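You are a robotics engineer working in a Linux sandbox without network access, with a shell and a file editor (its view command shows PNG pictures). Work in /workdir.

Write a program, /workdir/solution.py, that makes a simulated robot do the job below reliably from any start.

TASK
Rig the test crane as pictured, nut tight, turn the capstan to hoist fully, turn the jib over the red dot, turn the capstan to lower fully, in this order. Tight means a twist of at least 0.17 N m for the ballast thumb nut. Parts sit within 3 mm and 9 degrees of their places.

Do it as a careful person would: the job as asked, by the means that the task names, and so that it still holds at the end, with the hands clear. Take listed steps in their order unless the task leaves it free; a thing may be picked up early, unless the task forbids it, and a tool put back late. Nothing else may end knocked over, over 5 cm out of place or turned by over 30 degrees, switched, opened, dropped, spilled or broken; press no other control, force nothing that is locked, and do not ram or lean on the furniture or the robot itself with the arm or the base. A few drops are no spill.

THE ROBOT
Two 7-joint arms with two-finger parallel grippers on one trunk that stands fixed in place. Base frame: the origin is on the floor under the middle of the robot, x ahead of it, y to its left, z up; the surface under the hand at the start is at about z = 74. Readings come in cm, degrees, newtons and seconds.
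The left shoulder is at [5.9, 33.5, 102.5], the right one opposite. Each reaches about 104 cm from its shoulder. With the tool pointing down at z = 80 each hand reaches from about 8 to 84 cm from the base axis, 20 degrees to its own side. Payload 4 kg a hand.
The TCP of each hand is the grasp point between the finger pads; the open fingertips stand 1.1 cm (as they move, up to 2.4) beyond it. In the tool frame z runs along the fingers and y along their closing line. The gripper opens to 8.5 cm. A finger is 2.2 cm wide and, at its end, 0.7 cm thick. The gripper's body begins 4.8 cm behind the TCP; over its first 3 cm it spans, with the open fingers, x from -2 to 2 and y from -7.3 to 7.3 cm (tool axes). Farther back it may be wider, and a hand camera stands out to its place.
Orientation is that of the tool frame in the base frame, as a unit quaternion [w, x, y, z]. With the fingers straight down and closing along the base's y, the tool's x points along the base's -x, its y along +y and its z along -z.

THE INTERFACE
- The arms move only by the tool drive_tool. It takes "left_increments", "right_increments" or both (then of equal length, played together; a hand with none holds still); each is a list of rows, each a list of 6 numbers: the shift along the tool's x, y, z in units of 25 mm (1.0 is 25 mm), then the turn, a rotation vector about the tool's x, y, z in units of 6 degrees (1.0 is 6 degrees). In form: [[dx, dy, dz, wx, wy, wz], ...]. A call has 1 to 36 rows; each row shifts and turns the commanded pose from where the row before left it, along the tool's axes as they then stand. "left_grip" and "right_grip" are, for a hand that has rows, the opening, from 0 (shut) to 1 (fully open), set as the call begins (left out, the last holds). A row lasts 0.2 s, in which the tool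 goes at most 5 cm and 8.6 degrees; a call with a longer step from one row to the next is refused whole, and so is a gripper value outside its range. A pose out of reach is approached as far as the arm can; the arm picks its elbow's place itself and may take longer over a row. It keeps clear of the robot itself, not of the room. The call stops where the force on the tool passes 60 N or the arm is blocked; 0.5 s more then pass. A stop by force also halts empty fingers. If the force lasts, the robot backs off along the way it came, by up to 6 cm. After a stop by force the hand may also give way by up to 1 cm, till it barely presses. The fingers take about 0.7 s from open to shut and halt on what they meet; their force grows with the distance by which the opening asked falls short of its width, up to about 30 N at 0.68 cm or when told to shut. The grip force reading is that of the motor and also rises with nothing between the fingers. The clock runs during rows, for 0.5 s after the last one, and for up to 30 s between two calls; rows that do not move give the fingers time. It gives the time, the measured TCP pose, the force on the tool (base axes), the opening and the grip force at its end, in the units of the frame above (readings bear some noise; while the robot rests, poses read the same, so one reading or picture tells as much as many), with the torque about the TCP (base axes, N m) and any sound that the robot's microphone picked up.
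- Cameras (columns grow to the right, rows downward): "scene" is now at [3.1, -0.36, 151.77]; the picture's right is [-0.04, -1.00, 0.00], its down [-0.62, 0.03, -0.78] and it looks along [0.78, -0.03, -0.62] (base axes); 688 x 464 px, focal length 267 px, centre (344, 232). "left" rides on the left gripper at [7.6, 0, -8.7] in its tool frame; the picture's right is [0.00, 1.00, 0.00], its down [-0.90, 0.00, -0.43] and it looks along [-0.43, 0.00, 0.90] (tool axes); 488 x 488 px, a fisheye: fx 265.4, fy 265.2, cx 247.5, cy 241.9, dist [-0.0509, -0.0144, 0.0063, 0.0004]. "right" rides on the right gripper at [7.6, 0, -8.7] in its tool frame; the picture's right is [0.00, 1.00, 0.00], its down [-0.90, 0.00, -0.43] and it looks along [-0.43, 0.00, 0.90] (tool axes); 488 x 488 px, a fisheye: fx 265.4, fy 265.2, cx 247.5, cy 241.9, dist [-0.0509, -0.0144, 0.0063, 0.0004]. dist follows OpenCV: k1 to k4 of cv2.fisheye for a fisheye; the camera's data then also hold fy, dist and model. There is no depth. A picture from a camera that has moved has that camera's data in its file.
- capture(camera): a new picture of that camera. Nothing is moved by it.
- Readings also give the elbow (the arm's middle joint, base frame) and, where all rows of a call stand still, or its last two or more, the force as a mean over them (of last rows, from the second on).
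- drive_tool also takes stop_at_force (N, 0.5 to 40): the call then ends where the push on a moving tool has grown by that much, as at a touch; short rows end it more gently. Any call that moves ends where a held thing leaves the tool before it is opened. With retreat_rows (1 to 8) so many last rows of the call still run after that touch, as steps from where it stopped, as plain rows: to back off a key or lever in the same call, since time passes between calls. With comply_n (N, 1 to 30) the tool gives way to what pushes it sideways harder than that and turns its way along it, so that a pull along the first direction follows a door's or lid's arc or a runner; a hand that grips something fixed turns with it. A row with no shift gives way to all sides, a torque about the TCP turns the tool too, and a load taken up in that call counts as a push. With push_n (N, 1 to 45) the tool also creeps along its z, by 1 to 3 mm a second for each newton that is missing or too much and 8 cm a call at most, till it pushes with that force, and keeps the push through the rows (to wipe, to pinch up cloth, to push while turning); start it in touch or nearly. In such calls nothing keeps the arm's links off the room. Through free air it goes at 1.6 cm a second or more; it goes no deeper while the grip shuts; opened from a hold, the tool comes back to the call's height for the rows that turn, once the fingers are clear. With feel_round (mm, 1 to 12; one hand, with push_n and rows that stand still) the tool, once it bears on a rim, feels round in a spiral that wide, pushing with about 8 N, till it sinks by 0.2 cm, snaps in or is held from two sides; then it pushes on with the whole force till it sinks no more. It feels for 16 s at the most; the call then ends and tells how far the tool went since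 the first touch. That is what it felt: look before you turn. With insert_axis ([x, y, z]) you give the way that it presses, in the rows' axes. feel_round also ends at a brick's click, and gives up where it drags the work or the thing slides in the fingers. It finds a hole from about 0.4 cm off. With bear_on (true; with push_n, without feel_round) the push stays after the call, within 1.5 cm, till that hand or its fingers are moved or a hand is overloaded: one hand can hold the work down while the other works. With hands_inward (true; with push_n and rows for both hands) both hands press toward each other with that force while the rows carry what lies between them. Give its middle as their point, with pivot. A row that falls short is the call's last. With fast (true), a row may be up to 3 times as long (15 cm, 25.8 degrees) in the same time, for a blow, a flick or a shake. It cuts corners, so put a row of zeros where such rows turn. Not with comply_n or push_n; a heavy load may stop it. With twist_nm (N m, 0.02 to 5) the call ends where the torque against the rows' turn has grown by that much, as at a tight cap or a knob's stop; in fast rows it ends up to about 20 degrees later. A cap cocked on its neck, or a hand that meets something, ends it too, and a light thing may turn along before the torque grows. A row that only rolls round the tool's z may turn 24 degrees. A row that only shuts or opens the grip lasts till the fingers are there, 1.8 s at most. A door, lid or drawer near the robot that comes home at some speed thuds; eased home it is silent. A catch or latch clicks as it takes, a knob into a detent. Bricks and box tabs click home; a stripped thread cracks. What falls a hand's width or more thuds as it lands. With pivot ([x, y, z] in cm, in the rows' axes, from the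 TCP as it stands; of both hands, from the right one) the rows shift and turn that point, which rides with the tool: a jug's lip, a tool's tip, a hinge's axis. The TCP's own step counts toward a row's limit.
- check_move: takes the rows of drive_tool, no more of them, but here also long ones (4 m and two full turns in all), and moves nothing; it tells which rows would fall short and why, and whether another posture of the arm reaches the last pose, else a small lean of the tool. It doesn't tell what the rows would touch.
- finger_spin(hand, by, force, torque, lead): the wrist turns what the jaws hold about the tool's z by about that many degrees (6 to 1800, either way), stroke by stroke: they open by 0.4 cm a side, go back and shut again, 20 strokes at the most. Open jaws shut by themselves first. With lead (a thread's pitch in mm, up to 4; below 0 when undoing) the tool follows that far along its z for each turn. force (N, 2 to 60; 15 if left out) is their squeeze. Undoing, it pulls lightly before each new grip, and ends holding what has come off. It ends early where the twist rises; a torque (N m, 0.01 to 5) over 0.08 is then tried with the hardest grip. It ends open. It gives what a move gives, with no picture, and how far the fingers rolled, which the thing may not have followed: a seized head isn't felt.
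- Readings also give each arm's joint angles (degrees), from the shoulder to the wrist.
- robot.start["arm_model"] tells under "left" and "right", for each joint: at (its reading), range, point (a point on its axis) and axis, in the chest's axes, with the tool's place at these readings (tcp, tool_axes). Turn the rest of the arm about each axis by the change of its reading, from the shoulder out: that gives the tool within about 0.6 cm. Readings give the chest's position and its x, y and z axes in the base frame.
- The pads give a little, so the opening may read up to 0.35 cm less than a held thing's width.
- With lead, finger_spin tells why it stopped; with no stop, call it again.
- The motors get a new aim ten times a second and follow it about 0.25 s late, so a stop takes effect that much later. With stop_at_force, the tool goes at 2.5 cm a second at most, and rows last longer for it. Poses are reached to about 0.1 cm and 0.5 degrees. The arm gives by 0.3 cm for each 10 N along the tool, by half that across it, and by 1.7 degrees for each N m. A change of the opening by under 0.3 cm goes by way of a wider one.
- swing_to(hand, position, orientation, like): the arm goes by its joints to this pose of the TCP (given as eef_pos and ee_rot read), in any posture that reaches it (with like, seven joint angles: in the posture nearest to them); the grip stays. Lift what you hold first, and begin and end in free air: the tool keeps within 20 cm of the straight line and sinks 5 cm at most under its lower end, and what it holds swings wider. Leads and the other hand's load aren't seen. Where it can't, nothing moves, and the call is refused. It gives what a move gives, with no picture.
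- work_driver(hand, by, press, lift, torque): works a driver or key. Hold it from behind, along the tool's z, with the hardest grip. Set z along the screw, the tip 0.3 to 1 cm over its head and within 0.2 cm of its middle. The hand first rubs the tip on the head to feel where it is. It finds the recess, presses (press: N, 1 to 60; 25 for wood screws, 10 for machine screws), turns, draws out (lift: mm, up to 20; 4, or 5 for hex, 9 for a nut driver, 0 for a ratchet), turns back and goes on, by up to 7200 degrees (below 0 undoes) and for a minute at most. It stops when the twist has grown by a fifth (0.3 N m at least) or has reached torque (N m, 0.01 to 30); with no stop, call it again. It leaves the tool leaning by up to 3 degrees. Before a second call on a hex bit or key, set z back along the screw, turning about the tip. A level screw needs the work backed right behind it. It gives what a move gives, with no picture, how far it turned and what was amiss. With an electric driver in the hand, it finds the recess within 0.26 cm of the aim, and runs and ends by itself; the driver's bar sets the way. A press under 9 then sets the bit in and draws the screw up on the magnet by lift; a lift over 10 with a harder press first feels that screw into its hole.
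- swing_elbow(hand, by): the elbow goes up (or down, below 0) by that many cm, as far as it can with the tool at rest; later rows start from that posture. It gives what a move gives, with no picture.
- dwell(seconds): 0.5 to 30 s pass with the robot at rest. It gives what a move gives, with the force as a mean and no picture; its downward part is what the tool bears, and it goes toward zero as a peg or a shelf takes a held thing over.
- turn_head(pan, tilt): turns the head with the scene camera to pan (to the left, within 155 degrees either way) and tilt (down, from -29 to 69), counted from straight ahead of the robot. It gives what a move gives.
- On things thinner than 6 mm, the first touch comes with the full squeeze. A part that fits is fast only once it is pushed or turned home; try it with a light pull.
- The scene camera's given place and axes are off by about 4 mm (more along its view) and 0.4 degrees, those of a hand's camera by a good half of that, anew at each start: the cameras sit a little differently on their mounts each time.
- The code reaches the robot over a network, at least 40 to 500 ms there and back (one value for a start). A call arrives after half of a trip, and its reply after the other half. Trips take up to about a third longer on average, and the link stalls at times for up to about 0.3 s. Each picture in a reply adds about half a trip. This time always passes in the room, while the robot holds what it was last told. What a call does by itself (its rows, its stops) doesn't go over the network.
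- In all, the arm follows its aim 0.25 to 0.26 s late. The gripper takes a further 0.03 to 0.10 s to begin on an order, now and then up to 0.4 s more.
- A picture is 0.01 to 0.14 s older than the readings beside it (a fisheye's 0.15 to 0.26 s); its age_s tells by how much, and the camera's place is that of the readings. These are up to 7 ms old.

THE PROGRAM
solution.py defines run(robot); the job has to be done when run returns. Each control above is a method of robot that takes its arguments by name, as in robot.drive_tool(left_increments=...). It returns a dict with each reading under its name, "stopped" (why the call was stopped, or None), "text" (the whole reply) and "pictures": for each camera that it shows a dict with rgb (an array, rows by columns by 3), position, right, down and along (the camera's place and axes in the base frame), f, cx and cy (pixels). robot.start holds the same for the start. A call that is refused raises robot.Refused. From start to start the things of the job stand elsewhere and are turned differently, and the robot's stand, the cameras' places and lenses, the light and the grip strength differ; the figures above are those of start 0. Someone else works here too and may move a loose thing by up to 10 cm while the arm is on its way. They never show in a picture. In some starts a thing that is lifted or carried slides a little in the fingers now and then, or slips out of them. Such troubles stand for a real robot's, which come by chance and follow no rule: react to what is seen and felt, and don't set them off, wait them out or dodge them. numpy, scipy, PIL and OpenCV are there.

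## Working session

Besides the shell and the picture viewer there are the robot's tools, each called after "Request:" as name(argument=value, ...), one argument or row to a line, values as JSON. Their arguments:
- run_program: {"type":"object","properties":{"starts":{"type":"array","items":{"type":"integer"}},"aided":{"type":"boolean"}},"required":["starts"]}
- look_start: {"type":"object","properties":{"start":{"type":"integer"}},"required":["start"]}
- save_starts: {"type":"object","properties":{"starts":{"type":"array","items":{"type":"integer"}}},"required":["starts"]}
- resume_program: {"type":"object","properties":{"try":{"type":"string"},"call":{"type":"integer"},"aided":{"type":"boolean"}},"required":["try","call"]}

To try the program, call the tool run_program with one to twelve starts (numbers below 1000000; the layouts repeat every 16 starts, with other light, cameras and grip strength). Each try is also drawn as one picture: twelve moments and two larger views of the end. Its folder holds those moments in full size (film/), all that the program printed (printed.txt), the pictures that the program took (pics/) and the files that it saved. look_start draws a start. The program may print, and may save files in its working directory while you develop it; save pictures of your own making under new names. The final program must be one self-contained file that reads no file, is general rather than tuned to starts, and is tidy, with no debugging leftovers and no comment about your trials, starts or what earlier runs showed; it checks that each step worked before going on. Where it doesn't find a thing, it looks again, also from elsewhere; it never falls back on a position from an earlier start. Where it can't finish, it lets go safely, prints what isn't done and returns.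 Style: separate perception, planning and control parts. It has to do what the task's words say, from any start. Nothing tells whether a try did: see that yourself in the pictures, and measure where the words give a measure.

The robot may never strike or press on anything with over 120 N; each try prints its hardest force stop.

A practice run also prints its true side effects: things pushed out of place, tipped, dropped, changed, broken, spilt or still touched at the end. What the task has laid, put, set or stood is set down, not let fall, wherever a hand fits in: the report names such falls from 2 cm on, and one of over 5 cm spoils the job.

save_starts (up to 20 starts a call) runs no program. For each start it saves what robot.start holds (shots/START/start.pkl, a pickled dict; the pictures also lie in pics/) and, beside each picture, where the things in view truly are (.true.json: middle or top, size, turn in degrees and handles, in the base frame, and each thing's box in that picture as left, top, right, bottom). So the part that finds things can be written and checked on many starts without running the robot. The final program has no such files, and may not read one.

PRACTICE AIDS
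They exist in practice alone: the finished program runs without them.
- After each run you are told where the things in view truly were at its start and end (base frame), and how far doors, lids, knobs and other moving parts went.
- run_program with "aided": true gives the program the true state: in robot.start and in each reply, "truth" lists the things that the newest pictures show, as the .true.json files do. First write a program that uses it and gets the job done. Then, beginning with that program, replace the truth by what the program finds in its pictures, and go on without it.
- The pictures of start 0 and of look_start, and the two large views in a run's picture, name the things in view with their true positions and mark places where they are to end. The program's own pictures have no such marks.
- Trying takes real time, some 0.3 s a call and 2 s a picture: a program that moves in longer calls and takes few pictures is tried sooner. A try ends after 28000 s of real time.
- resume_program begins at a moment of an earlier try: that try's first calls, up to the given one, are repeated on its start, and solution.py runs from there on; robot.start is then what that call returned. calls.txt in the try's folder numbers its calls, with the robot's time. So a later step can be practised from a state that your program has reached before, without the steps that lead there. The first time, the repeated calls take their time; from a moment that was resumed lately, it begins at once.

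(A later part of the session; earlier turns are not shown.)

```bash
cd /workdir && ls && wc -l src/* && cat build.sh && cat src/a_geometry.py src/b_shapes.py
```

```text
build.sh
clean.py
dev
pics
runs
shots
solution.py
src
start0
tab.py
   93 src/a_geometry.py
  321 src/b_shapes.py
  285 src/c_vision.py
  215 src/d_world.py
  323 src/e_plan.py
  277 src/f_control.py
  467 src/g_job.py
 1981 total
#!/bin/sh
cd /workdir
cat src/[a-g]_*.py > clean.py
if [ "$1" = dev ]; then cat clean.py dev/hooks.py > solution.py; else cp clean.py solution.py; fi
python dev/undef.py clean.py | grep -v "unused local"
import functools
import itertools
from dataclasses import dataclass, replace

import cv2
import numpy as np
from scipy import ndimage
from scipy.spatial.transform import Rotation

# =============================================================================
# Geometry. Lengths are in cm, angles in degrees, poses are 4 x 4 matrices.
# =============================================================================

X, Y, Z = np.eye(3)


def unit(v):
    v = np.asarray(v, float)
    return v / (np.linalg.norm(v, axis=-1, keepdims=True) + 1e-12)


def wrap(angle, period=360.0):
    return (angle + period / 2) % period - period / 2


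def turn(rotvec):
    return cv2.Rodrigues(np.radians(np.asarray(rotvec, float)))[0]


def rotvec_of(rotation):
    return Rotation.from_matrix(rotation[:3, :3]).as_rotvec(degrees=True)


def angle_between(a, b):
    return float(np.degrees(np.arccos(np.clip(unit(a) @ unit(b), -1, 1))))


def swing_onto(a, b):
    """The rotation vector of the shortest turn that takes direction a to direction b."""
    axis = np.cross(a, b)
    if np.linalg.norm(axis) < 1e-9:
        axis = np.cross(a, X if abs(unit(a)[0]) < 0.9 else Y)
    return unit(axis) * angle_between(a, b)


def pose(position=(0, 0, 0), rotation=None):
    result = np.eye(4)
    result[:3, 3] = position
    if rotation is not None:
        result[:3, :3] = rotation
    return result


def inverse(frame):
    return pose(-frame[:3, :3].T @ frame[:3, 3], frame[:3, :3].T)


def apply(frame, points):
    return np.asarray(points, float) @ frame[:3, :3].T + frame[:3, 3]


def nudged(frame, change):
    """The frame shifted by change[:3] and turned about its origin by change[3:]."""
    return pose(frame[:3, 3] + change[:3], turn(change[3:]) @ frame[:3, :3])


def shifted(frame, offset):
    return pose(frame[:3, 3] + offset, frame[:3, :3])


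def difference(frame, reference):
    """The change that nudges the reference into the frame."""
    return np.r_[frame[:3, 3] - reference[:3, 3], rotvec_of(frame[:3, :3] @ reference[:3, :3].T)]


def heading(vector):
    return float(np.degrees(np.arctan2(vector[1], vector[0])))


def level_distance(a, b):
    return float(np.hypot(a[0] - b[0], a[1] - b[1]))


def steps(low, high, spacing):
    """Middles of equal pieces, each about as long as the spacing."""
    count = max(1, round(abs(high - low) / spacing))
    return low + (np.arange(count) + 0.5) * (high - low) / count


def ring(count):
    """Evenly spaced level directions."""
    angles = np.arange(count) * 2 * np.pi / count
    return np.stack([np.cos(angles), np.sin(angles), 0 * angles], -1)
# =============================================================================
# Shapes of the things: solids, their outlines and their coloured surfaces.
# =============================================================================


@dataclass
class Box:
    low: tuple
    high: tuple
    colour: str = ""
    outlined: bool = True

    def blocks(self, origin, offsets):
        """Where along origin + t * offset each ray enters the box (inf if never)."""
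        enter, leave = -np.inf, np.inf
        for axis in range(3):
            scale = 1 / (offsets[:, axis] + 1e-12)
            a, b = (self.low[axis] - origin[..., axis]) * scale, (self.high[axis] - origin[..., axis]) * scale
            enter, leave = np.maximum(enter, np.minimum(a, b)), np.minimum(leave, np.maximum(a, b))
        return np.where((enter < leave) & (leave > 0), enter, np.inf)

    def edges(self, spacing):
        """Rows of point, tangent and the normals of the two faces that meet there."""
        bounds, rows = np.array([self.low, self.high], float), []
        for axis, i, j in itertools.product(range(3), range(2), range(2)):
            a, b = (axis + 1) % 3, (axis + 2) % 3
            along = steps(bounds[0, axis] + 0.1, bounds[1, axis] - 0.1, spacing)
            row = np.zeros((len(along), 4, 3))
            row[:, 0, axis], row[:, 0, a], row[:, 0, b] = along, bounds[i, a], bounds[j, b]
            row[:, 1, axis], row[:, 2, a], row[:, 3, b] = 1, 2 * i - 1, 2 * j - 1
            rows.append(row)
        return np.concatenate(rows)

    def surface(self, spacing):
        """Rows of point and normal; the normal is as long as the patch is large."""
        bounds, rows = np.array([self.low, self.high], float), []
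        size = bounds[1] - bounds[0]
        for axis, side in itertools.product(range(3), range(2)):
            a, b = (axis + 1) % 3, (axis + 2) % 3
            u, v = np.meshgrid(steps(*bounds[:, a], spacing), steps(*bounds[:, b], spacing))
            row = np.zeros((u.size, 2, 3))
            row[:, 0, a], row[:, 0, b], row[:, 0, axis] = u.ravel(), v.ravel(), bounds[side, axis]
            row[:, 1, axis] = (2 * side - 1) * size[a] * size[b] / u.size
            rows.append(row)
        return np.concatenate(rows)

    def corners(self):
        return np.array(list(itertools.product(*zip(self.low, self.high))), float)

    def contains(self, points, margin=0.0):
        return ((points > np.array(self.low) - margin) & (points < np.array(self.high) + margin)).all(-1)


@dataclass
class Cylinder:
    """An upright cylinder."""
    x: float
    y: float
    bottom: float
    top: float
    radius: float
    colour: str = ""
    outlined: bool = True

    def blocks(self, origin, offsets):
        x, y, (dx, dy, dz) = origin[..., 0] - self.x, origin[..., 1] - self.y, offsets.T + 1e-12
        a, b = dx * dx + dy * dy, x * dx + y * dy
        square = b * b - a * (x * x + y * y - self.radius ** 2)
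        root = np.sqrt(np.maximum(square, 0))
        low, high = (self.bottom - origin[..., 2]) / dz, (self.top - origin[..., 2]) / dz
        enter = np.maximum((-b - root) / a, np.minimum(low, high))
        leave = np.minimum((-b + root) / a, np.maximum(low, high))
        return np.where((square > 0) & (enter < leave) & (leave > 0), enter, np.inf)

    def edges(self, spacing):
        out, rows = ring(max(10, round(6.3 * self.radius / spacing))), []
        for z, normal in ((self.bottom, -Z), (self.top, Z)):
            points = (self.x, self.y, z) + self.radius * out
            rows.append(np.stack([points, np.cross(Z, out), out, 0 * out + normal], 1))
        out = ring(24)
        lean = np.tan(np.pi / 24) * np.cross(Z, out)
        for z in steps(self.bottom + 0.05, self.top - 0.05, spacing):
            rows.append(np.stack([(self.x, self.y, z) + self.radius * out, 0 * out + Z, out + lean, out - lean], 1))
        return np.concatenate(rows)

    def surface(self, spacing):
        out, rows = ring(max(6, round(6.3 * self.radius / spacing))), []
        heights, radii = steps(self.bottom, self.top, spacing), steps(0, self.radius, spacing)
        area = 6.3 * self.radius * (self.top - self.bottom) / len(out) / len(heights)
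        for z in heights:
            rows.append(np.stack([(self.x, self.y, z) + self.radius * out, area * out], 1))
        for radius in radii:
            out = ring(max(3, round(6.3 * radius / spacing)))
            area = 6.3 * radius * self.radius / len(radii) / len(out)
            for z, normal in ((self.bottom, -Z), (self.top, Z)):
                rows.append(np.stack([(self.x, self.y, z) + radius * out, 0 * out + area * normal], 1))
        return np.concatenate(rows)

    def corners(self):
        rim = self.radius * ring(24)
        return np.concatenate([rim + (self.x, self.y, z) for z in (self.bottom, self.top)])

    def contains(self, points, margin=0.0):
        radial = np.hypot(points[..., 0] - self.x, points[..., 1] - self.y)
        return ((radial < self.radius + margin) & (points[..., 2] > self.bottom - margin)
                & (points[..., 2] < self.top + margin))


class Placed:
    """A solid that stands in a frame of its own."""

    def __init__(self, frame, solid):
        self.frame, self.back, self.solid = frame, inverse(frame), solid
        self.colour, self.outlined = solid.colour, solid.outlined

    def carried(self, rows):
        rows = rows @ self.frame[:3, :3].T
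        rows[:, 0] += self.frame[:3, 3]
        return rows

    def blocks(self, origin, offsets):
        return self.solid.blocks(apply(self.back, origin), offsets @ self.frame[:3, :3])

    def edges(self, spacing):
        return self.carried(self.solid.edges(spacing))

    def surface(self, spacing):
        return self.carried(self.solid.surface(spacing))

    def corners(self):
        return apply(self.frame, self.solid.corners())

    def contains(self, points, margin=0.0):
        return self.solid.contains(apply(self.back, points), margin)


class Shape:
    """Solids that belong together. rests are the directions that can point up when it lies still;
    period is the turn about its z after which it is the same again (0 if it is round); mark is the point
    by which it catches the eye, if that isn't its middle."""

    def __init__(self, name, solids, spacing, colour="", rests=(Z,), period=360, mark=None):
        self.name, self.solids, self.spacing = name, solids, spacing
        self.colour, self.rests, self.period = colour, unit(rests), period
        self.corners = np.concatenate([solid.corners() for solid in solids])
        self.bounds = Box(self.corners.min(0), self.corners.max(0))
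        self.middle = (self.bounds.low + self.bounds.high) / 2
        self.radius = np.linalg.norm(self.corners - self.middle, axis=1).max()
        self.mark, self.play = (self.middle, min(8, 0.85 * self.radius)) if mark is None else (np.array(mark), 0.5)
        self.patches, self.patch_owners = self.bare([solid.surface(1.5 * spacing) for solid in solids])
        self.colours = np.array([solid.colour for solid in solids])[self.patch_owners]
        self.edges, self.edge_owners = self.bare([solid.edges(spacing)[:None if solid.outlined else 0]
                                                  for solid in solids])
        self.sharp = (self.edges[:, 2] * self.edges[:, 3]).sum(1) < 0.5
        self.cloud = np.concatenate([self.patches[:, 0], self.edges[self.sharp, 0], self.corners])

    def bare(self, groups):
        """The rows of all the solids that no other solid covers, and whose they are."""
        rows, owners = np.concatenate(groups), np.repeat(range(len(groups)), [len(group) for group in groups])
        outside = rows[:, 0] + 0.005 * unit(rows[:, 1] if rows.shape[1] == 2 else rows[:, 2] + rows[:, 3])
        covered = np.any([solid.contains(outside) for solid in self.solids], 0)
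        return rows[~covered], owners[~covered]

    def blocks(self, origin, offsets):
        entry = self.bounds.blocks(origin, offsets)
        near = np.isfinite(entry)
        if near.any():
            entry[near] = np.min([solid.blocks(origin, offsets[near]) for solid in self.solids], 0)
        return entry

    def unhidden(self, eyes, points, owners):
        offsets = points - eyes
        offsets -= 0.06 * unit(offsets)
        return np.all([(solid.blocks(eyes, offsets) > 1) | (owners == index)
                       for index, solid in enumerate(self.solids)], 0)

    def outline(self, eyes):
        """The edge points that show, as indices of eye and of edge, and which of them are rims."""
        points, normals = self.edges[:, 0], self.edges[:, 2:]
        facing = [eyes @ normals[:, side].T - (points * normals[:, side]).sum(1) for side in (0, 1)]
        least = np.minimum(*facing)
        rim = (np.maximum(*facing) > 0) & (least < 0)
        crease = self.sharp & (least > 0.25 * np.linalg.norm(eyes - self.middle, axis=1, keepdims=True))
        eye, edge = np.nonzero(rim | crease)
        shown = self.unhidden(eyes[eye], points[edge], self.edge_owners[edge])
        return eye[shown], edge[shown], rim[eye, edge][shown]

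    def faces(self, eyes):
        """The patches that show, as indices of eye and of patch, and how large they look."""
        points, normals = self.patches[:, 0], self.patches[:, 1]
        eye, patch = np.nonzero(eyes @ normals.T > (points * normals).sum(1))
        shown = self.unhidden(eyes[eye], points[patch], self.patch_owners[patch])
        eye, patch = eye[shown], patch[shown]
        return eye, patch, (normals[patch] * unit(eyes[eye] - points[patch])).sum(1)


@dataclass(eq=False)
class Thing:
    shape: Shape
    pose: np.ndarray

    @property
    def middle(self):
        return apply(self.pose, self.shape.middle)

    @property
    def mark(self):
        return apply(self.pose, self.shape.mark)

    @property
    def tilt(self):
        return angle_between(self.pose[:3, 2], Z)

    @property
    def corners(self):
        return apply(self.pose, self.shape.corners)

    def blocks(self, origin, offsets):
        return self.shape.blocks(apply(inverse(self.pose), origin), offsets @ self.pose[:3, :3])

    def moved(self, change):
        """The thing shifted by change[:3] and turned about its middle by change[3:]."""
        around = pose(self.middle)
        return Thing(self.shape, nudged(around, change) @ inverse(around) @ self.pose)


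def fingertip(width):
    """How far the fingertips stand beyond the TCP at this opening."""
    return min(2.39, np.sqrt(5.715 ** 2 - (width / 2 - 0.49) ** 2) - 3.234)


@functools.cache
def gripper(width):
    """The fingers at this opening and the gripper's body, in the tool frame."""
    tip, boxes = fingertip(width), [Box((-2, -4, -7.8), (2, 4, -4.8))]
    links = max(6.5 - width / 2, 3.1)
    for side in (-1, 1):
        for x, inner, outer, back, front in ((1.15, 0, 0.8, 0.9, 0), (1.15, 0, 1.3, 2.3, 0.9), (1.15, 0, 2.0, 4.2, 2.3),
                                             (2.0, -0.3, 1.2, 7.5, 4.2), (1.4, 1.2, links, 9.0, 4.2)):
            y = sorted(side * (width / 2 + np.array([inner, outer])))
            boxes.append(Box((-x, y[0], tip - back), (x, y[1], tip - front)))
    return Shape("gripper", boxes, 1.0)


FULL_OPENING = 8.5
PAD_HALF_WIDTH = 1.15
UPPER_ARM, FOREARM, WRIST_BACK = 42.0, 31.4, 31.0
WRIST = Shape("wrist and camera", [
    Cylinder(0, 0, -16, -7.8, 4.5),
    Cylinder(0, 0, -WRIST_BACK - 6, -16, 6.0),
    Box((0, -4, -15), (10.5, 4, -7.2)),
], 1.5)
NOMINAL_MOUNT = pose((7.6, 0, -8.7), np.array([Y, unit([-0.9026, 0, -0.4304]), unit([-0.4304, 0, 0.9026])]).T)

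TABLE = 74.0
DECK_HEIGHT = 6.68
PLATE_HEIGHT = 1.3
JIB_REACH = 14.8
CAPSTAN = np.array([-3.4, 0, 0])
STUD = np.array([-8.98, 0, 0])

# The crane's turning part: origin on the deck over the pivot, x along the jib.
CRANE = Shape("crane", [
    Box((-10.64, -5.155, -0.48), (4.94, 5.155, 0), "green"),
    Box((0.12, 3.10, 0), (3.85, 4.47, 0.74), "black"),
    Box((1.53, -4.36, 0), (3.86, -3.00, 0.72), "black"),
    Cylinder(CAPSTAN[0], 0, 0, 2.45, 1.8, outlined=False),
    Cylinder(CAPSTAN[0], 0, 2.45, 2.56, 1.8, "white"),
    Cylinder(CAPSTAN[0], 0, 2.56, 3.28, 0.684),
    Cylinder(CAPSTAN[0], 0, 3.28, 4.12, 0.265),
    Cylinder(STUD[0], 0, 0, 4.38, 0.26),
    Cylinder(STUD[0], 1.99, 0, 3.48, 0.226),
    Cylinder(STUD[0], -1.99, 0, 3.48, 0.226),
    Box((1.0, -1.4, 0), (3.6, 1.4, 2.2), outlined=False),
    Placed(pose((2.7, 0, 1), turn(Y * 34)), Box((-1.25, -1.3, 0), (1.25, 1.3, 22.3), outlined=False)),
], 0.3, "green")
# What stands still under it, in the same frame while the jib is at home.
SITE = Shape("test site", [
    Box((-17.5, -10, -DECK_HEIGHT), (17.5, 17, PLATE_HEIGHT - DECK_HEIGHT)),
    Box((-7, -6.5, PLATE_HEIGHT - DECK_HEIGHT), (7, 6.5, -0.5), outlined=False),
], 0.7)
WORKS = Shape("what stands on the deck", CRANE.solids[1:], 2.0)
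TRACKS = Shape("tracks", [Box((-7, -6.5, PLATE_HEIGHT - DECK_HEIGHT), (7, 6.5, -0.5))], 2.0)
ROPE = Shape("rope", [Box((JIB_REACH - 0.9, -0.9, -4), (JIB_REACH + 0.9, 0.9, 19))], 0.7)
HOOK = Shape("hook block", [Box((-0.5, -0.5, -0.75), (0.5, 0.5, 0.75), "yellow")], 0.15, "yellow")
DOT = Shape("red dot", [Cylinder(0, 0, 0, 0.02, 2.35, "red")], 0.3, "red", period=0)
DOT_SURROUND = Shape("red dot", [Cylinder(0, 0, 0, 0.02, 2.9)], 2.0)
BOARD = Shape("parts board", [Box((-12.5, -10.5, 0), (12.5, 10.5, 0.6), "blue")], 0.6, "blue", period=180)
BOARD_PINS = Shape("pin on the board, whichever way round it lies",
                   [Cylinder(0.25 * side, -6.5 * side, 0.6, 1.4, 0.45) for side in (-1, 1)], 0.3)
LEAFLET = Shape("leaflet", [
    Placed(pose((-9.65, 0, 0), turn(Y * 28)), Box((0, -21, 0), (0.05, 21, 30.0), "print")),
], 1.0, "print")

SLAB = Shape("ballast slab", [
    Box((-1.5, -2.9, 0), (1.5, 2.9, 1.2), "yellow"),
    *(Cylinder(0, y, -0.01, 1.21, radius) for y, radius in ((-2, 0.29), (0, 0.34), (2, 0.29))),
], 0.22, "yellow", rests=(Z, X, Y), period=180)
NUT = Shape("thumb nut", [
    Cylinder(0, 0, 0.55, 1.5, 1.2, "brass"),
    Cylinder(0, 0, 0, 0.55, 0.6, "brass"),
    Cylinder(0, 0, -0.01, 1.51, 0.3),
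], 0.15, "brass", rests=(Z, -Z, X, (0.68, 0, 0.74)), period=0)
HOOD = Shape("engine hood", [
    Box((-2.5, -1.25, 0), (2.5, 1.25, 2.45), "green"),
    Box((-2.05, -0.86, 2.45), (-0.22, 0.86, 2.46), "striped", outlined=False),
    Cylinder(1.25, 0, 2.45, 3.2, 0.26, "not green"),
], 0.22, "green", rests=(Z, (0.21, 0, -0.98), X, -X, Y, -Y))
STACK = Shape("exhaust stack", [
    Cylinder(0, 0, 0, 2.62, 0.64, "dim"),
    Cylinder(0, 0, 2.62, 2.94, 0.45, outlined=False),
    Cylinder(0, 0, 2.94, 3.8, 0.29, "speck"),
], 0.13, "speck", rests=(Z, X), period=0, mark=(0, 0, 3.45))
CAB = Shape("cab", [
    Box((-1.775, -1.25, 0), (1.775, 1.25, 3.75), "green"),
    Box((-1.87, -1.33, 3.75), (1.99, 1.33, 3.97), "white"),
    Box((0.63, -0.89, 3.97), (1.69, 0.89, 3.98), "black"),
    Box((-0.2, -1.26, 2.1), (1.5, 1.26, 3.4), "not green"),
    Box((1.775, -1.0, 1.55), (1.785, 1.0, 3.45), "not green"),
], 0.22, "green", rests=(Z, -Z, X, -X, Y, -Y))
KNOB = Shape("capstan knob", [Cylinder(0, 0, 0, 1.8, 1.48, "red")], 0.18, "red", rests=(Z, X), period=0)
```

```bash
cd /workdir && cat src/c_vision.py
```

```text
# =============================================================================
# Perception: pictures, and the fitting of shapes to them.
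# =============================================================================

MAP_SPACING = 0.2


def ramp(value, zero, one):
    return np.clip((value - zero) / (one - zero), 0, 1)


def colour_evidence(rgb):
    """For each colour of the shapes, how much each pixel speaks for it (above 0) or against it."""
    image = cv2.GaussianBlur(rgb.astype(np.float32), (0, 0), 0.6) + 2
    red, green, blue = image.transpose(2, 0, 1)
    light = image.mean(2)
    hue, warmth = (green - blue) / np.maximum(red - blue, 1), (red - blue) / red
    pallor = image.min(2) / image.max(2)
    around = cv2.medianBlur(light.clip(0, 255).astype(np.uint8), 41) + np.float32(2)
    filled = cv2.morphologyEx(light, cv2.MORPH_CLOSE, cv2.getStructuringElement(cv2.MORPH_ELLIPSE, (17, 17)))
    contrast = cv2.GaussianBlur(np.abs(light - cv2.GaussianBlur(light, (0, 0), 1.5)), (0, 0), 1.5) / light
    yellow = ramp(hue + warmth, 1.13, 1.27) * ramp(warmth, 0.12, 0.2) * ramp(hue, 0.4, 0.5) * ramp(hue, 1.25, 1.1)
    greenness = ramp((green - np.maximum(red, blue)) / (green + 6), 0.03, 0.13)
    blueness = (blue - red) / (blue + 10)
    cast = np.median(blueness[(pallor > 0.6) & (light > 20) & (light < 240)])
    paper = cv2.dilate(ramp(pallor, 0.6, 0.7) * ramp(light, 110, 150), np.ones((3, 3)))
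    return {
        "yellow": 2 * yellow - 1,
        "brass": 2 * np.maximum(yellow, 0.7 * ramp(light, 215, 240)) - 1,
        "red": 2 * ramp(hue, 0.35, 0.2) * ramp((red - green) / (red + 10), 0.25, 0.4) - 1,
        "green": 2 * greenness - 1,
        "not green": 1.5 - 2.5 * greenness,
        "blue": 2 * ramp(blueness - cast, 0.22, 0.33) - 1,
        "white": ramp(pallor, 0.55, 0.7) * ramp(light / around, 0.9, 1.3) * 1.5 - 0.5 - greenness,
        "black": 2 * ramp(light / around, 0.88, 0.6) * ramp(pallor, 0.3, 0.5) - 1,
        "speck": 3 * ramp(light / filled, 0.8, 0.55) * ramp(pallor, 0.35, 0.55) - 1,
        "dim": ramp(light / around, 1.0, 0.8) - 0.5 - greenness - yellow,
        "striped": 3.5 * ramp(contrast, 0.01, 0.06) - 0.3,
        "print": 1.5 * paper * cv2.dilate(ramp(contrast, 0.03, 0.08), np.ones((15, 15))) - 0.5,
    }


def edge_evidence(image):
    """The edge through each pixel, as a vector at twice the angle of its normal and at most 1 long."""
    soft = cv2.GaussianBlur(image, (0, 0), 0.7)
    dx, dy = cv2.Sobel(soft, -1, 1, 0, scale=1 / 8), cv2.Sobel(soft, -1, 0, 1, scale=1 / 8)
    energy = (dx * dx + dy * dy).sum(2)
    return np.stack([(dx * dx - dy * dy).sum(2), 2 * (dx * dy).sum(2)]) / (energy + 0.03 ** 2)


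def lookup(image, pixels, blend=cv2.INTER_LINEAR):
    pixels = np.asarray(pixels, np.float32)
    return cv2.remap(image, pixels[..., 0], pixels[..., 1], blend, borderMode=cv2.BORDER_REPLICATE)


@dataclass
class Mount:
    """Where a camera sits on what carries it."""
    frame: np.ndarray


class View:
    """A picture and the pose of the camera's carrier; width is the opening of the fingers in it."""

    def __init__(self, picture, carrier, mount, width=None):
        self.carrier, self.mount = carrier, mount
        self.focal = np.array([picture["f"], picture.get("fy", picture["f"])])
        self.centre = np.array([picture["cx"], picture["cy"]])
        self.fisheye = picture["dist"] if picture.get("model") == "fisheye" else None
        self.image = picture["rgb"].astype(np.float32) / 255
        self.colours, self.edges = colour_evidence(picture["rgb"]), edge_evidence(self.image)
        self.in_front = [] if width is None else [Thing(gripper(round(width, 1)), carrier)]

    @property
    def frame(self):
        return self.carrier @ self.mount.frame

    @property
    def eye(self):
        return self.frame[:3, 3]

    def project(self, points):
        frame = self.frame
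        x, y, z = np.moveaxis((points - frame[:3, 3]) @ frame[:3, :3], -1, 0)
        if self.fisheye is None:
            scale = 1 / np.maximum(z, 1e-3)
        else:
            radial = np.sqrt(x * x + y * y) + 1e-9
            angle = np.minimum(np.arctan2(radial, z), 1.3)
            scale = angle * np.polyval([*self.fisheye[::-1], 1], angle * angle) / radial
        return self.centre + self.focal * np.stack([x * scale, y * scale], -1)

    def linearise(self, points):
        """The points' pixels, and how these move for each cm along the base's axes."""
        pixels = self.project(points + 0.01 * np.eye(4, 3)[:, None])
        return pixels[3], 100 * (pixels[:3] - pixels[3]).transpose(1, 0, 2)

    def sees(self, points, things=()):
        """Which of the points lie in the picture, hidden neither by the hand nor by the things."""
        pixels = self.project(points)
        seen = ((pixels > 4) & (pixels < np.array(self.image.shape[1::-1]) - 5)).all(-1)
        if self.fisheye is not None:
            seen &= np.linalg.norm(pixels - self.centre, axis=-1) < 0.95 * self.focal[0]
        offsets = points - self.eye
        offsets = offsets - 0.08 * unit(offsets)
        for thing in [*self.in_front, *things]:
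            if seen.any():
                seen[seen] = thing.blocks(self.eye, offsets[seen]) > 1
        return seen

    def eyes(self, poses):
        return np.einsum("kji,kj->ki", poses[:, :3, :3], self.eye - poses[:, :3, 3])

    def outline(self, shape, poses, others):
        """The edge points that show of a shape in each of the poses: which pose, the point, its pixel,
        how that moves, the edge's normal in the picture and whether it is a rim."""
        which, edge, rim = shape.outline(self.eyes(poses))
        points, tangents = np.einsum("nij,nkj->kni", poses[which, :3, :3], shape.edges[edge, :2])
        points = points + poses[which, :3, 3]
        seen = self.sees(points, others)
        pixels, moves = self.linearise(points[seen])
        along = unit(np.einsum("ni,nij->nj", tangents[seen], moves))
        return which[seen], points[seen], pixels, moves, along[:, ::-1] * (-1, 1), rim[seen]

    def find_edges(self, pixels, normals, reach):
        """How far along its normal the best edge lies from each pixel, and how strong it is."""
        offsets = np.arange(-reach - 1, reach + 1.01, 0.5)
        lines = pixels[:, None] + offsets[:, None] * normals[:, None]
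        beside = normals[:, None, ::-1] * (-1, 1)
        profiles = np.mean([lookup(self.image, lines + k * beside, cv2.INTER_CUBIC) for k in (-1, 0, 1)], 0)
        slope = 2 * np.linalg.norm(ndimage.gaussian_filter1d(profiles, 1.0, 1, order=1, mode="nearest"), axis=-1)
        before, here, after = slope[:, :-2], slope[:, 1:-1], slope[:, 2:]
        merit = ((here >= before) & (here > after)) * here * np.exp(-(offsets[1:-1] / reach) ** 2)
        best = np.arange(len(pixels)), merit.argmax(1)
        fraction = (before - after)[best] / np.minimum((before - 2 * here + after)[best], -1e-9) / 2
        return offsets[1:-1][best[1]] + fraction.clip(-1, 1) / 2, here[best] * (merit[best] > 0)


def gather(image, pixels, moves, offsets):
    """The image's values at each pixel (rows) once its point is shifted by each offset (columns)."""
    columns, rows = (np.float32(pixels[:, axis, None]) + np.float32(moves[:, :, axis]) @ np.float32(offsets.T)
                     for axis in (0, 1))
    pieces = [cv2.remap(image, columns[i:i + 30000], rows[i:i + 30000], cv2.INTER_LINEAR)
              for i in range(0, len(rows), 30000)]
    return np.concatenate(pieces) if pieces else rows


def rate(shape, poses, view, others, offsets):
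    """The evidence for a shape in each of the poses (rows), shifted by each of the offsets (columns).
    Also, for the first of them, what was found and what was sought of its colour, rim and area."""
    def total(which, weights, values):
        return np.float32((which == np.arange(len(poses))[:, None]) * weights) @ values

    which, patch, areas = shape.faces(view.eyes(poses))
    points = np.einsum("nij,nj->ni", poses[which, :3, :3], shape.patches[patch, 0]) + poses[which, :3, 3]
    seen = view.sees(points, others)
    scores, tally = np.zeros((len(poses), len(offsets))), np.zeros((3, 2))
    tally[2] = areas[seen].sum(), areas.sum()
    for colour in set(shape.colours[patch[seen]]) - {""}:
        mine = seen & (shape.colours[patch] == colour)
        found = total(which[mine], areas[mine], gather(view.colours[colour], *view.linearise(points[mine]), offsets))
        scores += found
        if colour == shape.colour:
            tally[0] = (found[0, 0] + areas[mine].sum()) / 2, areas[mine].sum()
    which, _, pixels, moves, normals, rim = view.outline(shape, poses, others)
    doubled = normals[:, 0] ** 2 - normals[:, 1] ** 2, 2 * normals.prod(1)
    edges = sum(gather(image, pixels, moves, offsets) * np.float32(part[:, None])
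                for image, part in zip(view.edges, doubled))
    tally[1] = edges[rim, 0].sum(), rim.sum()
    weight = 0.3 * shape.radius * shape.spacing
    return scores + total(which, weight, edges - np.float32(0.1 + 0.3 * rim[:, None])), tally


@dataclass
class Match:
    """How well pictures bear out a thing: a score, and the shares found of its colour, rim and area."""
    thing: Thing
    score: float
    colour: float
    rim: float
    shown: float


def judge(thing, views, others):
    scores, tallies = zip(*(rate(thing.shape, thing.pose[None], view, others, np.zeros((1, 3))) for view in views))
    found, sought = np.sum(tallies, 0).T
    return Match(thing, float(np.sum(scores)), *(found / (sought + 1e-6)))


def slack(shift, height, tilt, yaw):
    """How far a pose may be off, as standard deviations along and about the base's axes."""
    return np.array([shift, shift, height, tilt, tilt, yaw], float)


def adjust(things, slacks, views, others, reaches, mount=None, axes=np.eye(3)):
    """Shift and turn the things, and the mount if one is given, till their outlines lie on the edges
    in the views. reaches says how far off edges are looked for in each round (pixels)."""
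    count = len(things) + (mount is not None)
    spread = np.concatenate([*slacks, *([slack(0.3, 0.3, 0.5, 0.5)] if mount else [])])
    gone, six_axes = np.zeros(6 * count), np.kron(np.eye(2), axes)
    for reach in reaches:
        slopes, gaps, weights = [np.zeros((0, 6 * count))], [np.zeros(0)], [np.zeros(0)]
        for view, (index, thing) in itertools.product(views, enumerate(things)):
            rest = [*others, *things[:index], *things[index + 1:]]
            _, points, pixels, moves, normals, rim = view.outline(thing.shape, thing.pose[None], rest)
            if not len(points):
                continue
            gap, strength = view.find_edges(pixels, normals, reach)
            pull = np.einsum("nij,nj->ni", moves, normals)
            slope = np.zeros((len(points), count, 6))
            slope[:, index] = np.c_[pull, np.radians(np.cross(points - thing.middle, pull))] @ six_axes
            if mount is not None:
                slope[:, -1] = -np.c_[pull, np.radians(np.cross(points - view.eye, pull))] \
                    @ np.kron(np.eye(2), view.carrier[:3, :3])
            slopes.append(slope.reshape(len(points), -1))
            gaps.append(gap)
            weights.append(ramp(strength, 0.006, 0.04) * np.where(rim, 1.0, 0.4))
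        slope, gap, weight = map(np.concatenate, (slopes, gaps, weights))
        change = np.zeros(6 * count)
        for _ in range(8):
            trust = weight / (1 + ((gap - slope @ change) / (reach / 5)) ** 2)
            change = np.linalg.solve(slope.T @ (slope * trust[:, None]) + np.diag(spread ** -2),
                                     slope.T @ (trust * gap) - gone / spread ** 2)
        gone += change
        things = [thing.moved(six_axes @ part) for thing, part in zip(things, change.reshape(-1, 6))]
        if mount is not None:
            mount.frame = nudged(mount.frame, change[-6:])
    return things


def grid(span, spacing):
    """Level offsets that cover a square."""
    ticks = np.arange(-round(span / spacing), round(span / spacing) + 1) * spacing
    return np.stack(np.meshgrid(ticks, ticks, 0.0, indexing="ij"), -1).reshape(-1, 3)


def slide(shape, poses, view, others, span):
    """Each of the poses shifted level, within a span, to where the view bears it out best; and the scores."""
    poses = np.array(poses)
    for spacing in (max(span / 5, shape.spacing), shape.spacing / 2):
        offsets = grid(span, spacing)
        scores, _ = rate(shape, poses, view, others, offsets)
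        poses[:, :3, 3] += offsets[scores.argmax(1)]
        span = 0.6 * spacing
    return poses, scores.max(1)


def unexplained(view, points, known):
    """Which of the points show in the view with no known thing in front of them or behind them."""
    free = view.sees(points)
    for thing in known:
        free[free] = np.isinf(thing.blocks(view.eye, points[free] - view.eye))
    return free


def level_map(view, image, centre, span, height):
    """A square of points on a level at that height, and the image's values at them."""
    points = grid(span, MAP_SPACING) + (centre[0], centre[1], height)
    side = round(np.sqrt(len(points)))
    return points, lookup(image, view.project(points).reshape(side, side, 2))


def blobs(view, colour, centre, span, height, known):
    """Middles and areas of the unexplained patches of a colour, as they fall on a level; largest first."""
    points, values = level_map(view, view.colours[colour], centre, span + 5, height)
    marked = values > 0
    marked[marked] = unexplained(view, points[marked.ravel()], known)
    marked = ndimage.binary_opening(marked, np.ones((2, 2)))
    labels = (ndimage.label(ndimage.binary_dilation(marked, np.ones((3, 3))))[0] * marked).ravel()
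    counts = np.bincount(labels)
    sums = np.stack([np.bincount(labels, column) for column in points.T], -1)
    found = [(sums[i] / counts[i], counts[i] * MAP_SPACING ** 2) for i in np.argsort(-counts) if i and counts[i]]
    return [(spot, area) for spot, area in found if np.abs(spot[:2] - centre[:2]).max() < span]


def specks(view, centre, span, height, known):
    """Unexplained small dark spots, as they fall on a level; the clearest first. Lines don't count."""
    light = cv2.GaussianBlur(np.log(view.image.mean(2) + 0.06), (0, 0), 2.2)
    xx, yy, xy = (cv2.Sobel(light, -1, *order, scale=1.2) for order in ((2, 0), (0, 2), (1, 1)))
    points, values = level_map(view, (xx + yy) / 2 - np.hypot((xx - yy) / 2, xy), centre, span, height)
    peaks = (values == cv2.dilate(values, np.ones((7, 7)))) & (values > 0.05)
    points = points[peaks.ravel()][np.argsort(-values[peaks])]
    return list(points[unexplained(view, points, known)])
```

```bash
cd /workdir && cat src/d_world.py
```

```text
# =============================================================================
# Perception: what stands where on the table.
# =============================================================================


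class World:
    """The things found so far. The fitted parts are posed in the crane's frame, the loose ones in the
    base frame. doubt is how far the fixtures may be off."""

    def __init__(self, crane, dot, board, leaflet):
        self.crane, self.dot, self.board, self.leaflet = crane, dot, board, leaflet
        self.site = Thing(SITE, crane.pose)
        self.fitted, self.loose, self.doubt = [], [], 1.5

    def move_crane(self, frame):
        """The jib turns by itself, but the site shifts with it."""
        shift = frame[:3, 3] - self.crane.pose[:3, 3]
        self.site, self.dot = (Thing(thing.shape, shifted(thing.pose, shift)) for thing in (self.site, self.dot))
        self.crane = Thing(self.crane.shape, frame)

    def add_fitted(self, part):
        self.fitted.append(part)
        solids = [*self.crane.shape.solids, *(Placed(part.pose, solid) for solid in part.shape.solids)]
        self.crane = Thing(Shape(CRANE.name, solids, CRANE.spacing, CRANE.colour), self.crane.pose)

    def on_crane(self, thing):
        return Thing(thing.shape, self.crane.pose @ thing.pose)

    def fixtures(self):
        return [thing for thing in (self.crane, self.site, self.board, self.leaflet) if thing]

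    def details(self):
        return [Thing(ROPE, self.crane.pose), Thing(BOARD_PINS, self.board.pose)]

    def clutter(self, colour):
        """What could be taken for a part of that colour; not the plain surfaces that one may lie on."""
        known = [Thing(CRANE if colour == "green" else WORKS, self.crane.pose), Thing(TRACKS, self.site.pose),
                 Thing(DOT_SURROUND, self.dot.pose), self.leaflet, *self.details(), *map(self.on_crane, self.fitted)]
        return [thing for thing in known if thing]

    def ground(self, points):
        """Height of the surface under each point."""
        points = np.atleast_2d(points)
        heights = np.full(len(points), TABLE)
        for thing in (self.board, self.site, self.crane):
            slab = thing.shape.solids[0]
            local = apply(inverse(thing.pose), points)
            over = ((local[:, :2] > slab.low[:2]) & (local[:, :2] < slab.high[:2])).all(1)
            if thing is self.crane:
                over &= local[:, 2] > -1
            heights[over] = thing.pose[2, 3] + slab.high[2]
        return heights

    def ground_seen(self, eye, spot):
        """Height of the surface on which a small thing lies that shows toward the spot."""
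        line = eye + np.outer((TABLE + 1 + np.arange(8, -0.1, -0.2) - eye[2]) / (spot[2] - eye[2]), spot - eye)
        heights = self.ground(line)
        return heights[np.argmax(line[:, 2] <= heights + 1.1)]

    def lies_level(self, part):
        """Whether the part's foot is on one surface, not across an edge."""
        corners = part.corners
        foot = corners[corners[:, 2] < corners[:, 2].min() + 0.3]
        return np.ptp(self.ground(np.r_[foot, [part.middle]])) < 0.1


def laid(shape, rotation, eye, toward, ground):
    """The shape so turned, lying on the ground with its mark on the sight line from the eye."""
    lift = -((shape.corners - shape.mark) @ rotation[2]).min()
    mark = eye + (toward - eye) * (ground + lift - eye[2]) / (toward[2] - eye[2])
    return pose(mark - rotation @ shape.mark, rotation)


def resting_turns(shape, spacing=15):
    for up in shape.rests:
        if abs(up[2]) > 0.999:
            period = shape.period
        else:
            period = 180 if shape in (SLAB, KNOB) else 360
        yield [turn(Z * yaw) @ turn(swing_onto(up, Z)) for yaw in range(0, max(period, 1), spacing)]


def guesses(shapes, view, spot, ground, others, count, eye):
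    """The few resting poses of the shapes near a spot that fit the view best."""
    found = []
    for shape in shapes:
        for turns in resting_turns(shape):
            poses = [laid(shape, rotation, eye, spot, ground) for rotation in turns]
            poses, scores = slide(shape, poses, view, others, shape.play)
            peaks = (scores >= np.roll(scores, 1)) & (scores >= np.roll(scores, -1))
            found += [(Thing(shape, poses[i]), scores[i]) for i in np.flatnonzero(peaks)]
    return [thing for thing, _ in sorted(found, key=lambda pair: -pair[1])[:count]]


def refind(thing, views, others, span, swing):
    """A level thing, looked for within a span of its pose and within a swing of its heading."""
    turned = [thing.moved(np.r_[0, 0, 0, 0, 0, yaw]).pose for yaw in np.arange(-swing, swing + 0.1, 2.0)]
    poses, scores = slide(thing.shape, turned, views[0], others, span)
    best, = adjust([Thing(thing.shape, poses[scores.argmax()])], [slack(1, 0.01, 0.01, 3)], views, others, (5, 3, 2))
    return judge(best, views, others)


def find_fixture(shape, view, height, others, centre=(65, 0), span=55):
    """A level thing whose origin is at that height, within a span of the centre; None if it doesn't show."""
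    matches = []
    coloured = shape.patches[shape.colours == shape.colour, 0].mean(0)
    for spot, area in blobs(view, shape.colour, centre, span, height + coloured[2], others)[:3]:
        if area > 2 * shape.radius:
            for guess in guesses([shape], view, spot, height + shape.bounds.low[2], others, 2, spot + 100 * Z):
                matches.append(refind(guess, [view], others, 3, 8))
    matches = [match for match in matches if match.rim > 0.3]
    return max(matches, key=lambda match: match.score).thing if matches else None


def find_world(view):
    """The fixtures in a picture of the whole table; None unless it shows those that the job needs."""
    crane = find_fixture(CRANE, view, TABLE + DECK_HEIGHT, [])
    if not crane:
        return None
    dot = find_fixture(DOT, view, TABLE + PLATE_HEIGHT, [crane], crane.pose[:3, 3], JIB_REACH + 2)
    board = find_fixture(BOARD, view, TABLE, [crane])
    if not dot or not board:
        return None
    return World(crane, dot, board, find_fixture(LEAFLET, view, TABLE, [crane, board, Thing(SITE, crane.pose)]))


def fit_part(guess, views, world, others):
    """The guess made exact. It is kept level unless it lies across an edge or clearly leans."""
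    ground = world.ground(guess.middle)[0]
    guess = Thing(guess.shape, shifted(guess.pose, Z * (ground - guess.corners[:, 2].min())))
    level, = adjust([guess], [slack(0.6, 0.1, 0.3, 10)], views, others, (5, 3, 2))
    free, = adjust([level], [slack(0.6, 0.5, 12, 10)], views, others, (4, 4, 3, 2))
    level, free = judge(level, views, others), judge(free, views, others)
    margin = 0.1 if world.lies_level(level.thing) else 0.0
    return free if free.score > level.score + margin * abs(level.score) else level


def merit(match):
    """A match's score; where the pictures leave a doubt, a part is taken to stand the right way up."""
    return match.score + 0.05 * abs(match.score) * (match.thing.tilt < 30)


def is_convincing(match):
    return match.colour > 0.55 and match.rim > (0.4 if match.thing.shape is STACK else 0.5) and match.shown > 0.6


def recognise(shapes, views, spot, world, others, earlier=()):
    """The part that best explains what the first view shows toward a spot; earlier ones are tried too."""
    ground = world.ground_seen(views[0].eye, spot)
    tried = [*guesses(shapes, views[0], spot, ground, others, 6, views[0].eye), *earlier]
    return max((fit_part(guess, views, world, others) for guess in tried), key=merit)


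# The colours that give parts away: the parts that have them, and the patch's least and greatest area.
GIVEAWAYS = {"yellow": ((SLAB, NUT), 0.8, 70), "green": ((HOOD, CAB), 1.5, 70),
             "red": ((KNOB,), 2, 25), "speck": ((STACK,), 0.15, 7)}


def lookalikes(shape):
    return next(shapes for shapes, _, _ in GIVEAWAYS.values() if shape in shapes)


def scan(view, centre, span, world, wanted):
    """Parts not yet known that the view shows within a span of the centre, of the wanted kinds or like them."""
    found = []
    for colour, (shapes, least, most) in GIVEAWAYS.items():
        tried = []
        while set(shapes) & set(wanted) and len(tried) < 8:
            known = world.clutter(colour) + world.loose + found
            patches = blobs(view, colour, centre, span, TABLE + 1.5, known, apart=colour == "speck")
            spots = [spot for spot, area in patches
                     if least < area < most and all(level_distance(spot, old) > 1 for old in tried)]
            if not spots:
                break
            tried.append(spots[0])
            match = recognise(shapes, [view], spots[0], world, world.fixtures() + world.loose + found)
            if is_convincing(match) and all(level_distance(match.thing.middle, part.middle) > 1.5
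                                            for part in world.loose + found):
                found.append(match.thing)
    return found


def fit_held(held, view, others):
    """A part as it really sits in the fingers, which leave it free to slide only along their pads."""
    tool = view.carrier
    thing, = adjust([Thing(held.shape, tool @ held.pose)], [np.array([0.2, 0.03, 0.1, 0.3, 2.5, 0.3])],
                    [view], others, (6, 4, 3, 2), axes=tool[:3, :3])
    match = judge(thing, [view], others)
    return replace(match, thing=Thing(held.shape, inverse(tool) @ thing.pose))


def fit_on_peg(part, lead_in, views, world):
    """The best match for a part at its home on the crane, or up to its lead-in above that."""
    others = world.fixtures()
    home = world.on_crane(part)
    fits = [adjust([home.moved(np.r_[0, 0, gap, 0, 0, 0])], [slack(0.1, 0.2, 1.5, 2)], views, others, (4, 3, 2))[0]
            for gap in np.arange(0, lead_in + 0.2, 0.4)]
    return max((judge(fit, views, others) for fit in fits), key=lambda match: match.score)


def hook_height(views, world):
    """How high over the deck the hook block hangs; None if it doesn't show."""
    hook = Thing(HOOK, world.crane.pose @ pose((JIB_REACH, 0, 0)))
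    others = [Thing(TRACKS, world.site.pose), world.crane]
    offsets = np.concatenate([grid(0.3, 0.1) + Z * height for height in np.arange(-2.6, 6.7, 0.1)])
    best = None
    for height in np.arange(-2, 6.1, 2.0):
        near = offsets[np.abs(offsets[:, 2] - height) <= 1] - Z * height
        there = shifted(hook.pose, Z * height)
        scores = sum(rate(HOOK, there[None], view, others, near)[0][0] for view in views)
        match = judge(Thing(HOOK, shifted(there, near[scores.argmax()])), views, others)
        best = match if best is None or match.score > best.score else best
    return best.thing.pose[2, 3] - world.crane.pose[2, 3] if best.colour > 0.5 else None
```

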